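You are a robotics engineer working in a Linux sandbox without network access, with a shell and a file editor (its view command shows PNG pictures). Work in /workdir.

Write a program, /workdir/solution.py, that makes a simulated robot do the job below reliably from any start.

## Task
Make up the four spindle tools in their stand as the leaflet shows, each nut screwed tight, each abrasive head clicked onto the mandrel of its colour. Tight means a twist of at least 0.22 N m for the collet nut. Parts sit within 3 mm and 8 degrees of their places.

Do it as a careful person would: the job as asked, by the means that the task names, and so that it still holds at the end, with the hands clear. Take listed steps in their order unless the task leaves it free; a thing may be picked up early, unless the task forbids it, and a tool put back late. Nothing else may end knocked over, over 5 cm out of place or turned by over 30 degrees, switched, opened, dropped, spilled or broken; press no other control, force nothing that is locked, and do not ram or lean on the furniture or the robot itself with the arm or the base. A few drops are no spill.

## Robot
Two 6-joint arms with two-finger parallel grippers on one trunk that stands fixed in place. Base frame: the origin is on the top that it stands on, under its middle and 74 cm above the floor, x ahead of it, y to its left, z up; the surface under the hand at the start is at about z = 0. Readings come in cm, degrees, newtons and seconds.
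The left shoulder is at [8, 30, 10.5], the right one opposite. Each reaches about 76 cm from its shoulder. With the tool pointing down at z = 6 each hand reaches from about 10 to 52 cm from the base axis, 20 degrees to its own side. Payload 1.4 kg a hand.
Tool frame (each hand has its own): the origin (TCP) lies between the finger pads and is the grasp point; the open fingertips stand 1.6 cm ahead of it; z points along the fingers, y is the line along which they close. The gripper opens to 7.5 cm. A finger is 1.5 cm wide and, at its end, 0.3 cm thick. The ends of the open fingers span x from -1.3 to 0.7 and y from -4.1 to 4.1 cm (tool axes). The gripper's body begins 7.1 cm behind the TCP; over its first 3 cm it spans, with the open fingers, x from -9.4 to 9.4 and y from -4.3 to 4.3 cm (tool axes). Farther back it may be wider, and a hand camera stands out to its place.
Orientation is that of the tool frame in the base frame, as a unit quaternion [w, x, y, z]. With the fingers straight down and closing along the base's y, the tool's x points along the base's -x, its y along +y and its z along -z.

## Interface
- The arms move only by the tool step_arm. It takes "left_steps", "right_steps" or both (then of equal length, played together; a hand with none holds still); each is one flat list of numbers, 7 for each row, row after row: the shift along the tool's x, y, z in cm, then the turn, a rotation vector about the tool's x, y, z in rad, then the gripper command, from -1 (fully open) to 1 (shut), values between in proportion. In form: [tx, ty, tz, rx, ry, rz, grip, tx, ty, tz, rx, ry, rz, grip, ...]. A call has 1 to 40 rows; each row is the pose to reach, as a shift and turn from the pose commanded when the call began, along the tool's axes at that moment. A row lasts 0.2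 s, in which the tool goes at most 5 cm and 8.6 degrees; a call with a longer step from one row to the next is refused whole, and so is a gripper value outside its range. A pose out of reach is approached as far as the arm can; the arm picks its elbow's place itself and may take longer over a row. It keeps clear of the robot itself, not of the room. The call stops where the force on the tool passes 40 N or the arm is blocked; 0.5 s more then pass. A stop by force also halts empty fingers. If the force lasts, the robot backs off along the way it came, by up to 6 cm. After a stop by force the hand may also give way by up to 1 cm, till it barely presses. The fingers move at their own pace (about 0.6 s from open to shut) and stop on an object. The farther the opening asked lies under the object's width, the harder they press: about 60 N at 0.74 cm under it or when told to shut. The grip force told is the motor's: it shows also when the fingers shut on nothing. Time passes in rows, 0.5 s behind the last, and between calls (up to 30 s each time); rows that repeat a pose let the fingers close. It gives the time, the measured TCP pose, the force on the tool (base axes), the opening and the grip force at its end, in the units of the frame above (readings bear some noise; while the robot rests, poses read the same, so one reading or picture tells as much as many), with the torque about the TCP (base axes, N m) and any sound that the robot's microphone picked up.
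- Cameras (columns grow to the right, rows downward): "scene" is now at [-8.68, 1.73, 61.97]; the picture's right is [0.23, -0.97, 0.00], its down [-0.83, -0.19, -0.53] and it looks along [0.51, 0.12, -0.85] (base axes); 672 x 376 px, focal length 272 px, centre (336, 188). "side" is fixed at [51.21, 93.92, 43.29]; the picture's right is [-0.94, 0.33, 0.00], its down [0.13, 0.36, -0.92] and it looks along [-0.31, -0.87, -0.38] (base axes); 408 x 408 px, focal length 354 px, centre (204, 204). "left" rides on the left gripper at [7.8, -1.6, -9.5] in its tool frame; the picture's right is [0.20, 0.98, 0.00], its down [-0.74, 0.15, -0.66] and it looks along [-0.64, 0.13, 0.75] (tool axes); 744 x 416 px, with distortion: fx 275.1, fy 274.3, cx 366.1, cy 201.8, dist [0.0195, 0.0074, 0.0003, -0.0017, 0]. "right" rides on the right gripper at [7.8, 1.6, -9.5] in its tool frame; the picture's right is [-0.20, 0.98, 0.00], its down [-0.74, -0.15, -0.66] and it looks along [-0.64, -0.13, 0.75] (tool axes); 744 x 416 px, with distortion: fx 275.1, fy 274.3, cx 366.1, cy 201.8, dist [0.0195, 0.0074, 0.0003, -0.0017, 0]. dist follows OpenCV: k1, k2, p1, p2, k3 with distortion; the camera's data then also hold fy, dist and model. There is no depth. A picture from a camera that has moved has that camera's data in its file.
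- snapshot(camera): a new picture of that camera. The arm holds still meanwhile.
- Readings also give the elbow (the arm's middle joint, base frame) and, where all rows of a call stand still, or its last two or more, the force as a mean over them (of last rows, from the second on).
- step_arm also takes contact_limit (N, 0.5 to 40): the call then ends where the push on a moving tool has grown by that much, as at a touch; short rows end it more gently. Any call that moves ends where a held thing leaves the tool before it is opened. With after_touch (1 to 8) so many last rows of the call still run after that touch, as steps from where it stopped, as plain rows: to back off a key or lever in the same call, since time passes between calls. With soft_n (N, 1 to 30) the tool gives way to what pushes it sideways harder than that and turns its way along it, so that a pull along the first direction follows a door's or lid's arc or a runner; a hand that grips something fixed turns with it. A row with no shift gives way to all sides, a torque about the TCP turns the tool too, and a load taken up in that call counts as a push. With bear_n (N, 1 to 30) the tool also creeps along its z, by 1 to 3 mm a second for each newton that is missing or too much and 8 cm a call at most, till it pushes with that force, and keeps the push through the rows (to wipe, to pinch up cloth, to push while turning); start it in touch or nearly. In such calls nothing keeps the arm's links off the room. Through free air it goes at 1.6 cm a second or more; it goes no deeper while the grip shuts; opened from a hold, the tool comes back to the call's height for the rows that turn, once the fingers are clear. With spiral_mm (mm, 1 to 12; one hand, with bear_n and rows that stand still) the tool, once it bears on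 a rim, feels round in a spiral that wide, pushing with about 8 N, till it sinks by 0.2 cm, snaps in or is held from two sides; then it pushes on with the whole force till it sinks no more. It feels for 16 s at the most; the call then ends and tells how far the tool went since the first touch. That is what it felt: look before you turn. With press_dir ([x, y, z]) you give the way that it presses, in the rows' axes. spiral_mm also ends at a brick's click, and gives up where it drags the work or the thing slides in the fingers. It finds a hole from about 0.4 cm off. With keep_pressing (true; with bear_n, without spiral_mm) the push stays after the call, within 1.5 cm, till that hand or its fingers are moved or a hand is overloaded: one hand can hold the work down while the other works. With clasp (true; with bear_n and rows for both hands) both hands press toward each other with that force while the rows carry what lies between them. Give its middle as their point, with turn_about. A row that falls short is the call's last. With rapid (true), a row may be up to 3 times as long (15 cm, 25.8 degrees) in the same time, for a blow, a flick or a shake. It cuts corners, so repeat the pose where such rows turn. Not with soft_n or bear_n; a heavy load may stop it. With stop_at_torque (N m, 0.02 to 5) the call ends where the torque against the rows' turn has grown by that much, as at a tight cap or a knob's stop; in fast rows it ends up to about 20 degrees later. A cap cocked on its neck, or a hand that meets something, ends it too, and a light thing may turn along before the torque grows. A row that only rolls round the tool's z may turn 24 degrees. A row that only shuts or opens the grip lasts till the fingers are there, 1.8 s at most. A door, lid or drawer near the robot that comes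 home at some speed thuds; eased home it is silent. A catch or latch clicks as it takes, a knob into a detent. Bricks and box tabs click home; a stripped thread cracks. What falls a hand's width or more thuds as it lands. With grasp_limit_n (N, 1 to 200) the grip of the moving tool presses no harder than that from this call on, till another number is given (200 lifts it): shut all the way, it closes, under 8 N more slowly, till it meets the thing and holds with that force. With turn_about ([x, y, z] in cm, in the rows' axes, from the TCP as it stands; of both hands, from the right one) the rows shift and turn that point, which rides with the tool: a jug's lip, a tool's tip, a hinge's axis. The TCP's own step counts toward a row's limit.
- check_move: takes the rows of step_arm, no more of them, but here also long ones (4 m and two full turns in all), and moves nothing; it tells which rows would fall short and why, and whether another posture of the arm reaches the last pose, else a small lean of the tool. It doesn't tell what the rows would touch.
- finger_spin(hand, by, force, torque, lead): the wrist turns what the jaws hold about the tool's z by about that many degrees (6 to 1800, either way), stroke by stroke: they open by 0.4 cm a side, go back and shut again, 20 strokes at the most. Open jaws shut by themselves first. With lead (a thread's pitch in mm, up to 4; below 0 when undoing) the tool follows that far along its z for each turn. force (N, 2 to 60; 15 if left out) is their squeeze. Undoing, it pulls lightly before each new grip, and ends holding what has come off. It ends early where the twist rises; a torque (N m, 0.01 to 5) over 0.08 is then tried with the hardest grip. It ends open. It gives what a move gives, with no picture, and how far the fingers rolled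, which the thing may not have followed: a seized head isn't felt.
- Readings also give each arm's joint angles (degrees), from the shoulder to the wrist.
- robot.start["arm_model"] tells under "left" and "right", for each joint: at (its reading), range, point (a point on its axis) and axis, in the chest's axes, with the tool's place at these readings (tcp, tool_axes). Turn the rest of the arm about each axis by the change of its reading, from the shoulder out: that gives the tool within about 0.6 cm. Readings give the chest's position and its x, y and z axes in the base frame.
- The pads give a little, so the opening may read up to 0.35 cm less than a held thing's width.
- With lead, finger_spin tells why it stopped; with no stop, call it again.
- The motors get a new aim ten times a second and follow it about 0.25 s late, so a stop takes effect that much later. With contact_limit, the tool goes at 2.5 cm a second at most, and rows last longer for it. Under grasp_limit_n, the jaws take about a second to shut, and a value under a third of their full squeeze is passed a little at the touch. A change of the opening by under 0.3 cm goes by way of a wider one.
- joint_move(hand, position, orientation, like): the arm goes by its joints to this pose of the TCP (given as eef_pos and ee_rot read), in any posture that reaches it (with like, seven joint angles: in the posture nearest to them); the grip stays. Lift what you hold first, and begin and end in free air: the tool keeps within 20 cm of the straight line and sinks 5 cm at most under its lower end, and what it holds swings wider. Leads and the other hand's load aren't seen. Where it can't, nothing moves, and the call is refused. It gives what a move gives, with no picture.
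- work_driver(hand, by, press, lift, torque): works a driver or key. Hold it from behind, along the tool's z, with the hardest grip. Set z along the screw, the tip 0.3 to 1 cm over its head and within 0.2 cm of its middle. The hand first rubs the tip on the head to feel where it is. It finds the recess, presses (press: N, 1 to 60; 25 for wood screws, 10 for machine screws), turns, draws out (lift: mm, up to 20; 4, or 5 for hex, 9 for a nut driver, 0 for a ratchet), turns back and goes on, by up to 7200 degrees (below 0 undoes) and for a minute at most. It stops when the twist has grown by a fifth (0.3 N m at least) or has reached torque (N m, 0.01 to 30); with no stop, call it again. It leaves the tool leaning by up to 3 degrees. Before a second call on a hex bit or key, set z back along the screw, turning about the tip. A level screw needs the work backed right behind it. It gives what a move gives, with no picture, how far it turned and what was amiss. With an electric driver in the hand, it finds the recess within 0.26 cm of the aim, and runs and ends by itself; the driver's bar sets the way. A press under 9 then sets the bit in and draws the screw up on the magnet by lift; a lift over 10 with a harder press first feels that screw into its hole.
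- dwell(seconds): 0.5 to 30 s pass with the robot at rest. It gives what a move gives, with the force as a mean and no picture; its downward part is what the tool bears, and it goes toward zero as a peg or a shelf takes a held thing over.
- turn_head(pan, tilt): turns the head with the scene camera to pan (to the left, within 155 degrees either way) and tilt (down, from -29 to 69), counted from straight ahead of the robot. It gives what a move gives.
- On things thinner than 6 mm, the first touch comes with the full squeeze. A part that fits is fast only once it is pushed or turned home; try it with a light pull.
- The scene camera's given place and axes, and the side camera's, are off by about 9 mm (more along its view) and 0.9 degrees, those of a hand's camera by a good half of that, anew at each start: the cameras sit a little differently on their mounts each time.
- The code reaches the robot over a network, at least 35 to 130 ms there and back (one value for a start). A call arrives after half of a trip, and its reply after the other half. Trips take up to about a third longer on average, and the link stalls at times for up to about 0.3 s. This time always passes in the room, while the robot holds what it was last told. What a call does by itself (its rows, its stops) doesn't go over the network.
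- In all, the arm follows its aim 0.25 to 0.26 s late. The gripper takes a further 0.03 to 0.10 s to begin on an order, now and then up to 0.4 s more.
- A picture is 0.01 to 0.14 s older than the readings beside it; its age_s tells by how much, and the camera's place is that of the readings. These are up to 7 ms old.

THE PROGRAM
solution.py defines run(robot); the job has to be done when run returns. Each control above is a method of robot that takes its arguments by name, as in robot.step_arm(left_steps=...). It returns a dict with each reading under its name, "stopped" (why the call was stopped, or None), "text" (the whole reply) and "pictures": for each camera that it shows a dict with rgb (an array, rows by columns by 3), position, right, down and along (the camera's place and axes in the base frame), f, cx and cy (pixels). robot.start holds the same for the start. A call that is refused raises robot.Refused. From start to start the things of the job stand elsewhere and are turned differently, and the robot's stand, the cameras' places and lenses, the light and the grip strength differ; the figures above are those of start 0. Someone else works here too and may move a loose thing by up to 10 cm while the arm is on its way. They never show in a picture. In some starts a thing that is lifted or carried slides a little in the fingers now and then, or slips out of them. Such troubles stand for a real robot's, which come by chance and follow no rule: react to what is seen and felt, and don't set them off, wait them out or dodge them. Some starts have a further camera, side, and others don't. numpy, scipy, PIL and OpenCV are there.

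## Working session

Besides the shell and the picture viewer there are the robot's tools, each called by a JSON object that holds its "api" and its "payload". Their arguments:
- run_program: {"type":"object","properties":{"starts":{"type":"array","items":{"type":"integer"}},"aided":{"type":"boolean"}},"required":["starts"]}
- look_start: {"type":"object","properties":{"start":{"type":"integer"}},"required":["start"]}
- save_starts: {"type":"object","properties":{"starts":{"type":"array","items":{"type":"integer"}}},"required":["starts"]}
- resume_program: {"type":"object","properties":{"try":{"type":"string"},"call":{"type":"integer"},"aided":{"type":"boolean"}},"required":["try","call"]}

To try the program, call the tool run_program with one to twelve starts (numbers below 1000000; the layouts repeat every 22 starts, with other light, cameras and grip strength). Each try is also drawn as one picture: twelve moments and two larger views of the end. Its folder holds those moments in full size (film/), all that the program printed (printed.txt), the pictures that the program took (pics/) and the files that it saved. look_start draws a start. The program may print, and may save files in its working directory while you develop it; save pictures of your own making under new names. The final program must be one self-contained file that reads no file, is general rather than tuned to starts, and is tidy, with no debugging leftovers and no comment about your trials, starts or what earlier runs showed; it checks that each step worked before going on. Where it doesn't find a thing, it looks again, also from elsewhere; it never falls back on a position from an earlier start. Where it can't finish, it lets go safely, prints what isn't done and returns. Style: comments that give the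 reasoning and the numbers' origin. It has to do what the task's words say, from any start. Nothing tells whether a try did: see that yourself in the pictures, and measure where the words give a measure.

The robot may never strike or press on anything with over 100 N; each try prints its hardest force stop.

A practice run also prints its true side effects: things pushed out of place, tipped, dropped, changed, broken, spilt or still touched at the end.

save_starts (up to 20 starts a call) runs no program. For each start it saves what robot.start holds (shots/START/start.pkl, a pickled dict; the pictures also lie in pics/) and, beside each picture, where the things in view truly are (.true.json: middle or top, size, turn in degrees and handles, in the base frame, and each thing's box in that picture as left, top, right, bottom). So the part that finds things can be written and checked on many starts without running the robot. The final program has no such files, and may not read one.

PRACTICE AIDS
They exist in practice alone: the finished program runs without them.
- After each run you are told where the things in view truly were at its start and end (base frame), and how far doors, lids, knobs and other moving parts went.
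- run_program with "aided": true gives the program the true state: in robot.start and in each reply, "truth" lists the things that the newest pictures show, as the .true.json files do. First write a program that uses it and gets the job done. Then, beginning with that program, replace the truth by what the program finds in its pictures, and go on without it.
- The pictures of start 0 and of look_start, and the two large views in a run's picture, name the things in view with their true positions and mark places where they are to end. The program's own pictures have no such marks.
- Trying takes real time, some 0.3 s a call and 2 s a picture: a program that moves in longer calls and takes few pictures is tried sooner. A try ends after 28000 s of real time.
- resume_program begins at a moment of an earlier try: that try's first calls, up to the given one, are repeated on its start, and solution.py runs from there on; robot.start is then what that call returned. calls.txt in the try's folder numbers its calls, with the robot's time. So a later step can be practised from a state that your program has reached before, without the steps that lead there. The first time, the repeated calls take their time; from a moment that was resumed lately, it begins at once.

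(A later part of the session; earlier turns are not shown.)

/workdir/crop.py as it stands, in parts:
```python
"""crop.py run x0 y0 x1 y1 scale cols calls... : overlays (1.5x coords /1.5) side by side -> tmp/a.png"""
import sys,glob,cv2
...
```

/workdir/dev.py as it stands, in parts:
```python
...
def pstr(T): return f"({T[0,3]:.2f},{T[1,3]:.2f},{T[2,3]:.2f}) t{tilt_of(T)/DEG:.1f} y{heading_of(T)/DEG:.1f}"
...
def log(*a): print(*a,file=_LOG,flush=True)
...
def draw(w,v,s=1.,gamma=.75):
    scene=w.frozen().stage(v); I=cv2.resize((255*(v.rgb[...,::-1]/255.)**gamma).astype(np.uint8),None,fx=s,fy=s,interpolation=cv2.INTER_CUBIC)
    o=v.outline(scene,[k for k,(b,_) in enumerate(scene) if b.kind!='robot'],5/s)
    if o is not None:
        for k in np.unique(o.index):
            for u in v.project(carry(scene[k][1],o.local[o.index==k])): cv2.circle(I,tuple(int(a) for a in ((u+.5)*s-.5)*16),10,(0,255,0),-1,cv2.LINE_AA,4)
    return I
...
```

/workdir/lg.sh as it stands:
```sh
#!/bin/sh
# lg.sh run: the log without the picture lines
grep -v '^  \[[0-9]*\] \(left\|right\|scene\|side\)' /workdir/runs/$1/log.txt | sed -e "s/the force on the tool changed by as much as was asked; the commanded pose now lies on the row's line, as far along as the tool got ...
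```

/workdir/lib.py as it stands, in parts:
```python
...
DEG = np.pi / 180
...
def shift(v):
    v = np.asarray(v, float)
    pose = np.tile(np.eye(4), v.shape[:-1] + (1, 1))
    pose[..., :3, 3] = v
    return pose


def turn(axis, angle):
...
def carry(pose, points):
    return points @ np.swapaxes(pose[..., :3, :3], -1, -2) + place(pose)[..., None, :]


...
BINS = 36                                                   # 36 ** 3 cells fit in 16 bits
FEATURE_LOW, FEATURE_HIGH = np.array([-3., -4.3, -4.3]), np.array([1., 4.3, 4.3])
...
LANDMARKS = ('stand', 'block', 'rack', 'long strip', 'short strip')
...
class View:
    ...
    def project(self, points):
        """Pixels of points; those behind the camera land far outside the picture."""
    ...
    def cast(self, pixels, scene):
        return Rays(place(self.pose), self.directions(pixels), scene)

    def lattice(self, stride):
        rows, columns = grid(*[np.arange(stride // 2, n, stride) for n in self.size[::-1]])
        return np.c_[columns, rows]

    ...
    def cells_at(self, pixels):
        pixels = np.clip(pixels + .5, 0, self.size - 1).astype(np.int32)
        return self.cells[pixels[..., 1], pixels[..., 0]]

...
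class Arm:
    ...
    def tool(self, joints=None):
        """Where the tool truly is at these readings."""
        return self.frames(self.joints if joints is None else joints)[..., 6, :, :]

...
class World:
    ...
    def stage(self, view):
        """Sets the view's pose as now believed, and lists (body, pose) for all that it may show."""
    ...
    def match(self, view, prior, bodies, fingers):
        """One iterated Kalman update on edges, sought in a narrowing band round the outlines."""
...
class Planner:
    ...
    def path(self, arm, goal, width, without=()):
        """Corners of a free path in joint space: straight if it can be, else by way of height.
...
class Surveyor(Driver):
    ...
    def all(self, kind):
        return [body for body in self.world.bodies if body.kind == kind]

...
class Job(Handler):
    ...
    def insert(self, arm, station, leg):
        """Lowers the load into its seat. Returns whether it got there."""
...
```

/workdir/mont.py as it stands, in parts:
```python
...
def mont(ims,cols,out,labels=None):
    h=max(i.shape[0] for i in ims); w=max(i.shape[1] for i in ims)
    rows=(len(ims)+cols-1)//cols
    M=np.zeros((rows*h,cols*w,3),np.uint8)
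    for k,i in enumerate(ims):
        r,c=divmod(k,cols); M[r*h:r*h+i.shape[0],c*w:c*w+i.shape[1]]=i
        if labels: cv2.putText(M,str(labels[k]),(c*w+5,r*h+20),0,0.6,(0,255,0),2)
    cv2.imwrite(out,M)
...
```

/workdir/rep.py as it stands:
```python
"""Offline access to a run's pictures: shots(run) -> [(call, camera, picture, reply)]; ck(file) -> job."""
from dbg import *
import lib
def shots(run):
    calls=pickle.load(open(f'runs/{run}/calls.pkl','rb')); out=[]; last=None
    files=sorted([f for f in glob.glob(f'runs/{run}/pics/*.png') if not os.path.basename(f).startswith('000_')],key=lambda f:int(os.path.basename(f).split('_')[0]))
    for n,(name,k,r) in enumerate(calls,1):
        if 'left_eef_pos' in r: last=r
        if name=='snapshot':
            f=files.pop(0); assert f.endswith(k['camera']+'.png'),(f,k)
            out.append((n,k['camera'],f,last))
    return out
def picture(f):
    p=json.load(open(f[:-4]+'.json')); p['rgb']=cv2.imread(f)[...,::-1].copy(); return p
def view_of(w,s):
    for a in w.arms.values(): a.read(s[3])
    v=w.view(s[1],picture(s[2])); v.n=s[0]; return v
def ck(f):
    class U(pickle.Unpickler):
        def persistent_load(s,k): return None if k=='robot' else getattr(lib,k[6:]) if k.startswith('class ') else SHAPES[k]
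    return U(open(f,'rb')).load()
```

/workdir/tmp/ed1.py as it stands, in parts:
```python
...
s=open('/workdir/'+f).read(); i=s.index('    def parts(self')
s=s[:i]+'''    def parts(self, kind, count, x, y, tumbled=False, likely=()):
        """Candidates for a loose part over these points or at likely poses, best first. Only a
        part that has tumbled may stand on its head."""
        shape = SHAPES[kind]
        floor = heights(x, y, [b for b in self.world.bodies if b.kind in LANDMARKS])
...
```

```bash
cd /workdir; ./lg.sh 021_start6 170 | grep -v "CHECKPOINT" | awk '/leg nut/{f=1} f' | head -42;  ./lg.sh 021_start6 170 | grep -v "CHECKPOINT" | awk '/leg flap/{f=1} f' | grep "press\|INSERT\|SEATED\|heard\|took"; grep -h "TIGHT" runs/021*/log.txt
```

```text
[334 t616] leg nut (26.29,1.00,-0.01) t0.2 y-102.0 left lean34 cost 3.0  cpu0.5
[337 t631] see nut (26.30,0.98,-0.01) t0.1 y-102.0 share 0.85 of1 
[339 t633] see nut (26.33,1.02,-0.01) t0.1 y-102.0 share 0.98 of1 
[342 t638] took (0.59,0.00,1.81) t145.7 y-81.6 w4.12 F[-0.6, -0.3, 3.6] T[0.09, 0.12, 0.02]
[344 t639] see nut H (0.58,0.01,1.85) t146.0 y-81.5 share 0.89 of0 -> (26.36,1.09,2.82) t0.5 y-101.9
[346 t646] see nut H (0.56,0.01,2.16) t141.3 y-82.3 share 0.72 of0 -> (33.11,13.37,17.29) t4.8 y-130.1
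[349 t649] see nut H (0.55,0.02,2.17) t141.4 y-82.4 share 0.74 of0 -> (33.07,13.57,16.92) t0.1 y-130.0
[351 t650] see nut H (0.58,0.02,2.18) t140.6 y-82.6 share 0.75 of0 -> (33.03,13.52,16.91) t0.7 y-130.1
[352 t654] INSERT nut True (33.30,13.30,10.73) t0.3 y-129.9 seat (33.04,13.42,10.66) t0.0 y0.0 w4.12 F[1.4, -1.0, 1.6] T[0.01, 0.08, 0.01]
[355 t657] see nut (33.01,13.41,10.68) t0.6 y-129.9 share 0.83 of0 
[355 t657] SEATED nut True [-0.04 -0.01  0.02] tilt 0.6
[355 t657] strokes left 13 lean28 cpu0.1
[362 t673]   twist False (32.94,13.81,12.48) t152.0 y96.4 w4.12 F[-6.8, 1.2, -1.1] T[-0.02, -0.15, 0.12]
[367 t688]   twist False (32.94,13.84,12.44) t151.7 y96.6 w4.07 F[-6.4, -0.1, -0.1] T[-0.01, -0.17, 0.1]
[372 t702]   twist False (32.91,13.91,12.34) t152.0 y96.9 w4.05 F[-7.9, 3.2, -4.7] T[-0.1, -0.1, 0.06]
[377 t716]   twist False (32.88,13.88,12.36) t151.9 y96.7 w4.09 F[-6.0, 1.4, -2.8] T[-0.11, -0.16, 0.12]
[382 t730]   twist False (32.89,13.86,12.21) t152.2 y96.6 w4.12 F[-5.6, -0.2, -3.7] T[-0.06, -0.16, 0.13]
[387 t745]   twist False (32.89,13.89,12.23) t152.0 y96.7 w4.09 F[-7.2, 0.0, -2.7] T[-0.05, -0.15, 0.07]
[392 t758]   twist False (32.90,13.81,12.17) t152.1 y96.6 w4.03 F[-0.6, -2.3, -2.6] T[-0.05, -0.06, 0.08]
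[397 t772]   twist False (32.89,13.80,12.12) t152.0 y96.6 w4.07 F[-6.0, 0.4, 0.0] T[-0.11, -0.03, 0.07]
[402 t787]   twist False (32.89,13.77,12.09) t151.8 y96.4 w4.12 F[-5.9, -0.5, -1.8] T[0.05, -0.16, 0.12]
  [407] step_arm {'stop_at_torque': 0.2} stopped in row 13 (left hand): the torque grew by the amount asked; the commanded pose is now the measured one ['stopped in row 1
[407 t800]   twist True (32.65,13.66,12.05) t152.0 y139.5 w4.12 F[3.3, -1.9, 1.7] T[0.04, -0.01, -0.04]
[408 t801]   twist False (32.64,13.73,12.08) t151.9 y136.8 w4.12 F[2.2, -1.7, 0.5] T[0.03, -0.08, 0.28]
[409 t803]   twist False (32.69,13.74,12.05) t152.2 y133.0 w4.12 F[-3.8, 0.6, -1.5] T[-0.15, -0.14, 0.42]
[410 t804]   twist False (32.68,13.84,12.02) t151.9 y130.0 w4.12 F[0.6, -4.1, 2.7] T[-0.06, -0.04, 0.57]
[414 t808] see nut (33.04,13.40,10.16) t0.6 y0.3 share 0.81 of0 
[414 t808] TIGHT [-0.06 -0.02  8.75]
[414 t808] leg nut (17.65,-12.63,-0.00) t0.1 y-143.7 left lean22 cost 2.4  cpu0.2
[416 t812] see nut (17.61,-12.64,-0.01) t0.1 y-143.7 share 0.91 of1 
[418 t814] see nut (17.61,-12.68,-0.01) t0.2 y-143.7 share 0.9 of1 
[423 t820] took (0.39,-0.00,1.89) t157.9 y-127.6 w4.12 F[0.8, -3.7, 4.1] T[0.15, -0.02, 0.02]
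[425 t821] see nut H (0.32,0.01,1.96) t157.9 y-127.6 share 0.94 of0 -> (17.62,-12.38,2.61) t1.0 y-143.5
[427 t826] see nut H (0.32,0.02,1.97) t157.9 y-127.6 share 0.91 of0 -> (32.89,6.14,17.30) t0.3 y-90.5
[431 t829] see nut H (0.33,0.02,1.95) t157.9 y-127.6 share 0.95 of0 -> (33.01,6.27,16.40) t0.1 y-90.5
[432 t833] INSERT nut True (33.00,6.21,10.62) t0.2 y-90.6 seat (32.97,6.22,10.65) t0.0 y0.0 w4.12 F[4.8, -4.5, 3.0] T[0.16, 0.18, -0.01]
[435 t836] see nut (33.05,6.21,10.60) t0.3 y-90.6 share 0.87 of0 
[435 t836] SEATED nut True [ 0.08 -0.01 -0.05] tilt 0.3
[435 t836] strokes left 13 lean34 cpu0.1
[441 t850]   twist False (32.93,6.76,12.32) t145.9 y86.7 w4.12 F[1.6, -1.8, 2.8] T[-0.04, 0.08, 0.1]
[447 t866]   twist False (32.95,6.75,12.26) t146.5 y86.8 w4.05 F[-4.9, 1.8, -4.0] T[-0.07, -0.01, 0.08]
[452 t880]   twist False (32.96,6.75,12.27) t146.2 y86.9 w4.03 F[-6.6, 1.4, -1.2] T[0.07, -0.09, 0.11]
[673 t1401] took (1.40,0.00,3.02) t146.0 y-115.4 w4.22 F[0.5, -0.2, 2.8] T[-0.05, 0.07, -0.01]
[682 t1412] press from (32.98,6.27,15.92) t0.1 y-9.7 w4.22 F[-1.2, 0.2, -2.3] T[0.02, 0.0, -0.06]
  [683] step_arm {'bear_n': 20, 'press_dir': [0.5661752951047445, 0.005278284175855781, 0.8242679630612938], 'spiral_mm': 3} stopped in row 3 (right hand): it sank and be
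[683 t1416] pressed (20, 3) (33.27,6.72,14.54) t1.8 y-9.7 w4.22 F[1.7, 2.0, 8.3] T[-0.02, 0.04, -0.03]
[683 t1416] INSERT flap wheel True (33.27,6.72,14.54) t1.8 y-9.7 seat (33.01,6.27,14.86) t0.0 y0.0 w4.22 F[1.7, 2.0, 8.3] T[-0.02, 0.04, -0.03]
[686 t1418] SEATED flap wheel True [ 0.04 -0.05 -0.18] tilt 1.2
[695 t1432] took (1.27,-0.00,2.88) t145.9 y-12.2 w3.02 F[-0.2, 0.9, 0.1] T[-0.01, -0.06, -0.01]
[703 t1444] press from (33.05,-0.91,15.19) t1.0 y-119.8 w3.02 F[0.0, -1.3, 9.0] T[-0.12, 0.03, -0.01]
  [704] step_arm {'bear_n': 20, 'press_dir': [0.5997721497800437, -0.0063032990809395424, 0.8001460096563133]} None ['heard: snap']
[704 t1446] pressed (20, None) (33.36,-0.42,14.26) t3.0 y-119.6 w3.02 F[-4.8, -5.1, 18.5] T[-0.38, 0.17, -0.04]
[704 t1446] INSERT felt bob True (33.36,-0.42,14.26) t3.0 y-119.6 seat (32.99,-1.00,14.85) t0.0 y0.0 w3.02 F[-4.8, -5.1, 18.5] T[-0.38, 0.17, -0.04]
[707 t1449] SEATED felt bob True [ 0.01  0.02 -0.02] tilt 1.1
[714 t1460] took (1.17,0.00,3.16) t152.0 y-98.7 w4.87 F[-3.8, -1.2, 0.7] T[0.02, 0.0, 0.0]
[726 t1472] press from (33.03,-8.10,15.13) t0.6 y-40.2 w4.87 F[-4.6, -3.2, 3.2] T[-0.01, -0.03, -0.01]
  [727] step_arm {'bear_n': 20, 'press_dir': [0.45124993540302366, -0.004755062113960181, 0.8923849422659818]} None ['heard: snap']
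[727 t1475] pressed (20, None) (33.05,-8.04,14.34) t1.3 y-40.1 w4.87 F[-3.6, -3.4, 19.5] T[-0.19, 0.13, -0.02]
[727 t1475] INSERT disc pad True (33.05,-8.04,14.34) t1.3 y-40.1 seat (33.05,-8.22,14.86) t0.0 y0.0 w4.87 F[-3.6, -3.4, 19.5] T[-0.19, 0.13, -0.02]
[730 t1478] SEATED disc pad True [-0.05  0.01 -0.1 ] tilt 2.1
[414 t799] TIGHT [-0.05 -0.02  8.76]
[414 t808] TIGHT [-0.06 -0.02  8.75]
[497 t986] TIGHT [-0.06 -0.04  8.85]
[583 t1204] TIGHT [-0.08  0.07  8.79]
[665 t1390] TIGHT [-0.06  0.02  8.79]
[670 t1474] TIGHT [-0.05 -0.02  8.76]
[759 t1691] TIGHT [-0.07  0.01  8.75]
[849 t1892] TIGHT [-0.03  0.02  8.76]
```

```bash
cd /workdir; cat > tmp/t11.py <<'E'
import sys; sys.path.insert(0,'/workdir')
from rep import *
run=sys.argv[1]
f=sorted(glob.glob(f'runs/{run}/leg_*.ck'),key=lambda f:int(f.split('_')[-1][:-3]))[0]; j=ck(f); w=j.world; n=int(f.split('_')[-1][:-3])
print([(b.kind,pstr(b.pose)) for b in w.bodies if b.kind in LANDMARKS+('leaflet',)])
V=[view_of(w,s) for s in shots(run) if s[0]<=min(n,66)]
lf=j.all('leaflet')[0]
V.sort(key=lambda v:-(v.cast(v.lattice(12),w.stage(v)).index==w.bodies.index(lf)).sum())
print([(v.n,v.camera) for v in V[:8]])
mont([draw(w,v,1) for v in V[:6]],2,'tmp/a.png',[v.n for v in V])
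E
export OMP_NUM_THREADS=1; python tmp/t11.py 021_start10
```

```text
[('stand', '(33.12,11.99,0.00) t0.0 y-0.4'), ('block', '(36.34,39.48,-0.00) t0.0 y-0.5'), ('leaflet', '(57.29,6.34,0.00) t0.0 y4.0'), ('rack', '(32.39,-17.55,-0.00) t0.0 y-0.4'), ('long strip', '(24.13,40.91,0.00) t0.0 y-0.5'), ('short strip', '(40.23,-18.31,0.00) t0.0 y-0.4')]
[(10, 'left'), (35, 'left'), (60, 'right'), (12, 'left'), (58, 'right'), (38, 'right'), (14, 'scene'), (54, 'right')]
```

View /workdir/tmp/a.png

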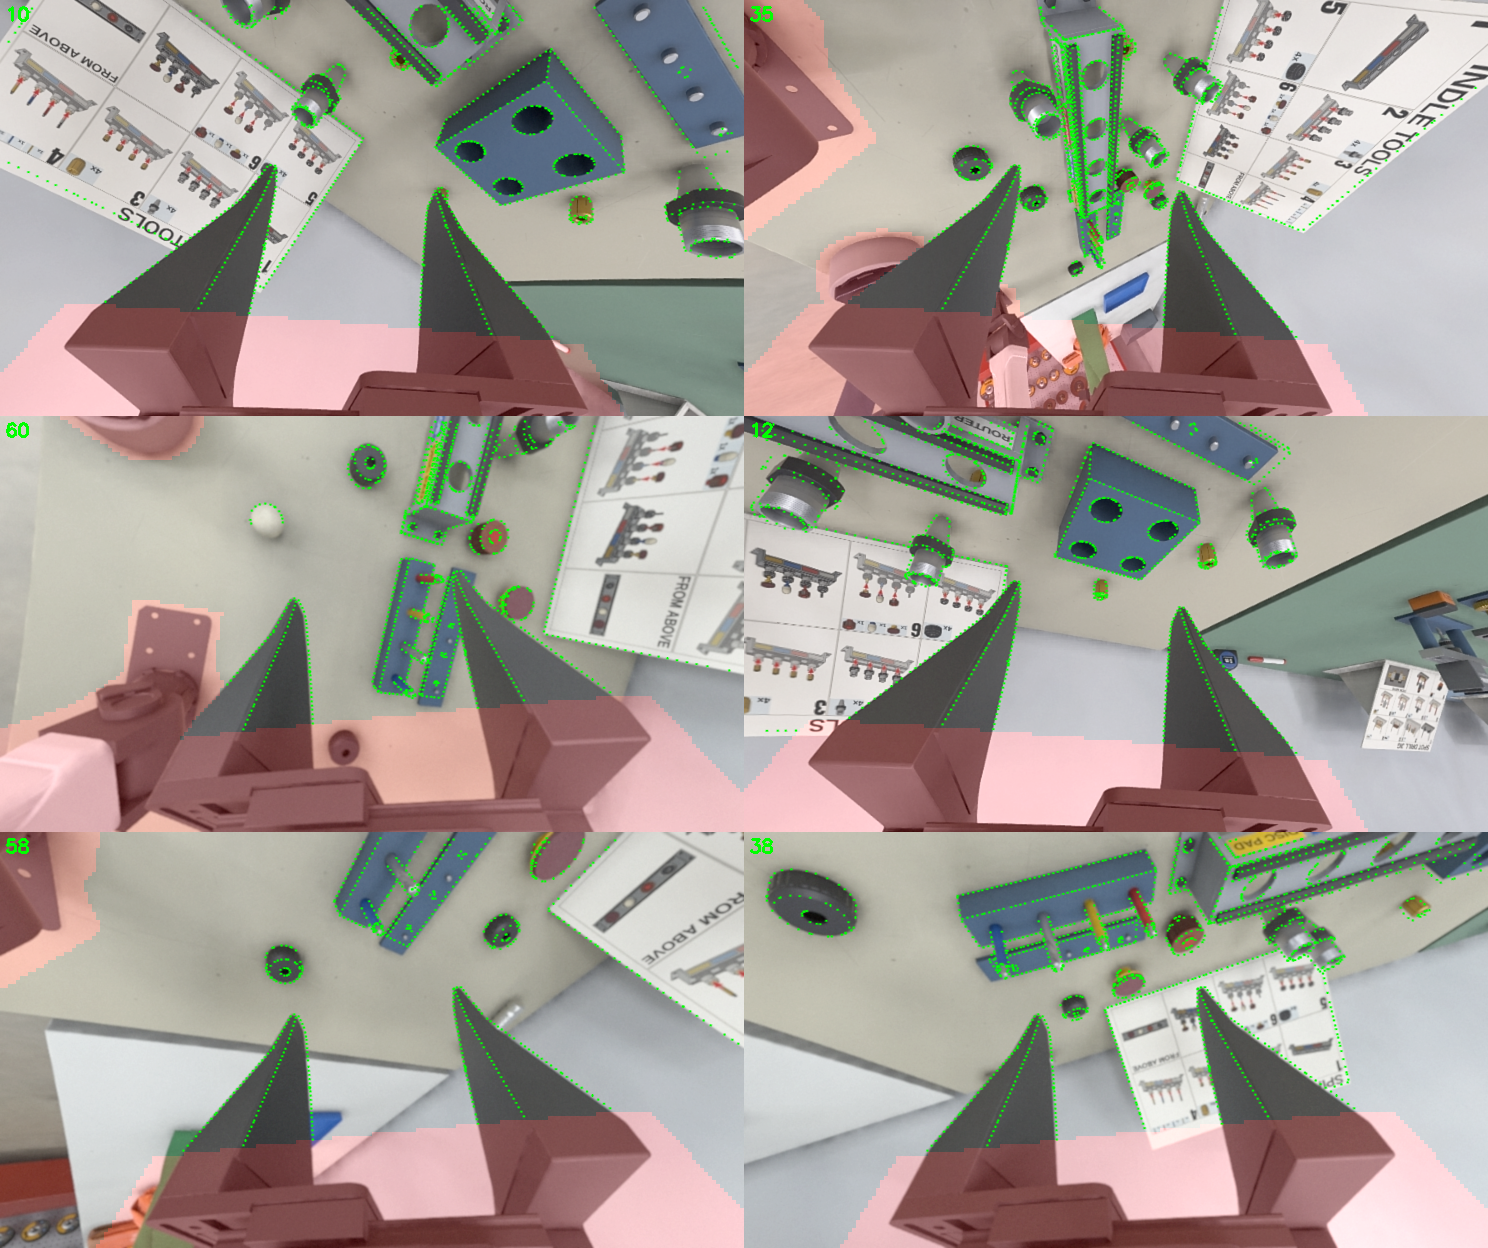

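```bash
cd /workdir; cat > slips.py <<'E'
import re,sys,glob,numpy as np
for f in sorted(glob.glob(f'runs/{sys.argv[1]}*/log.txt')):
    last=None; out=[]
    for l in open(f):
        m=re.match(r'\[(\d+) t\d+\] (took|see (.*) H) \((.*?)\) t([\d.]+) y\S+ (share (\S+))?',l)
        if not m: continue
        p=np.array([*map(float,m[4].split(',')),float(m[5])])
        if m[2]!='took' and last is not None and (np.hypot(p[0]-last[0],p[2]-last[2])>float(sys.argv[2]) or abs(p[3]-last[3])>3): out.append(f'{m[1]} {m[3][:6]} {np.round(p-last,2)[[0,2,3]].tolist()} s{m[7]}')
        last=p
    print(f.split('/')[1],' | '.join(out))
E
python slips.py 021 .25; cat > tmp/t12.py <<'E'
import sys; sys.path.insert(0,'/workdir')
from rep import *
j=ck('runs/021_start8/leg_231.ck'); w=j.world; S={s[0]:s for s in shots('021_start8')}
v=view_of(w,S[242]); w.stage(v); arm=j.arms[0]
pose=arm.tool()@shift((2.62,0,5.70))@turn(Y,-152*DEG)
for z in (0,5.5,6,6.2,6.5,8.8,9): print(z,(v.project(carry(pose,np.array([[-.49,0,z],[0,0,z],[.49,0,z]])))-(280,0))*2.2)
for r in (130,150,170,200,230,250): 
    u=np.array([[368,r]]); c=v.cells_at(u)[0]; print(r,FEATURE_LOW+(np.array([c//BINS**2,c//BINS%BINS,c%BINS])+.5)/BINS*(FEATURE_HIGH-FEATURE_LOW))
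E
export OMP_NUM_THREADS=1; python tmp/t12.py
```

```text
021_start10 128 chuck [0.21, -0.18, -0.1] s0.85 | 224 collet [-0.03, 0.2, 3.3] s0.9 | 251 router [-0.28, -0.3, -1.3] s0.91 | 424 flap w [-0.06, 0.27, -2.0] s0.75
021_start2 
021_start6 207 collet [-0.1, -0.05, 6.2] s0.8 | 231 collet [-0.04, -0.05, 5.8] s0.82 | 239 collet [-0.01, -0.12, 4.2] s0.85 | 346 nut [-0.02, 0.31, -4.7] s0.72 | 675 flap w [-0.1, 0.31, -0.9] s0.72
021_start8 240 router [-0.15, -0.24, -1.9] s0.83 | 244 router [-0.25, -0.38, -1.7] s0.78 | 250 router [-0.22, -0.63, -0.1] s0.89 | 286 router [-0.09, -0.32, -1.8] s0.66 | 292 router [-0.28, -0.4, -3.9] s0.73 | 300 router [-0.17, -0.58, -0.6] s0.73 | 336 red ma [-0.2, 0.19, 2.2] s0.78 | 365 blue m [-0.2, 0.17, 0.6] s0.98 | 576 yellow [-0.19, 0.29, 2.7] s0.78 | 580 yellow [0.17, 0.25, 1.3] s0.65 | 596 nut [-0.06, -0.12, -3.5] s0.62 | 681 nut [-0.14, 0.3, -2.7] s0.77
0 [[215.47 226.52]
 [211.15 239.95]
 [207.09 252.59]]
5.5 [[192.93 436.85]
 [188.73 444.98]
 [184.81 452.56]]
6 [[190.51 459.33]
 [186.33 466.78]
 [182.44 473.73]]
6.2 [[189.52 468.51]
 [185.36 475.68]
 [181.47 482.36]]
6.5 [[188.01 482.49]
 [183.86 489.23]
 [180.   495.5 ]]
8.8 [[175.41 598.93]
 [171.43 601.71]
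 [167.75 604.28]]
9 [[174.22 609.91]
 [170.26 612.29]
 [166.6  614.49]]
130 [-0.5   0.36  1.31]
150 [-0.5   0.12  0.84]
170 [-0.5  -0.12  1.08]
200 [-0.61 -0.36  1.08]
230 [-1.5  -0.12  1.79]
250 [-1.61 -0.6   1.55]
```

```bash
cd /workdir && wc -l src/* && cat build.sh go.sh lg.sh
```

```text
   167 src/a_geometry.py
   232 src/b_models.py
   156 src/c_pictures.py
   286 src/d_world.py
   184 src/e_search.py
   193 src/f_planning.py
   103 src/g_motion.py
   172 src/h_survey.py
   213 src/i_handling.py
   257 src/j_job.py
     2 src/z_run.py
  1965 total
#!/bin/sh
# build.sh [extra files]: lib.py = all of src; solution.py = lib + extras
cd /workdir; cat src/*.py > lib.py; cat lib.py "$@" > solution.py
#!/bin/sh
# go.sh [run call]: solution.py with tracing; with arguments, set to resume from that checkpoint
cd /workdir; ./build.sh dev.py exp/trace.py
[ -n "$1" ] && echo "RESUME=('$1',$2)" >> solution.py
python -c "import ast;ast.parse(open('solution.py').read())"
#!/bin/sh
# lg.sh run: the log without the picture lines
grep -v '^  \[[0-9]*\] \(left\|right\|scene\|side\)' /workdir/runs/$1/log.txt | sed -e "s/the force on the tool changed by as much as was asked; the commanded pose now lies on the row's line, as far along as the tool got/TOUCH/g" | cut -c1-${2:-260}
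```

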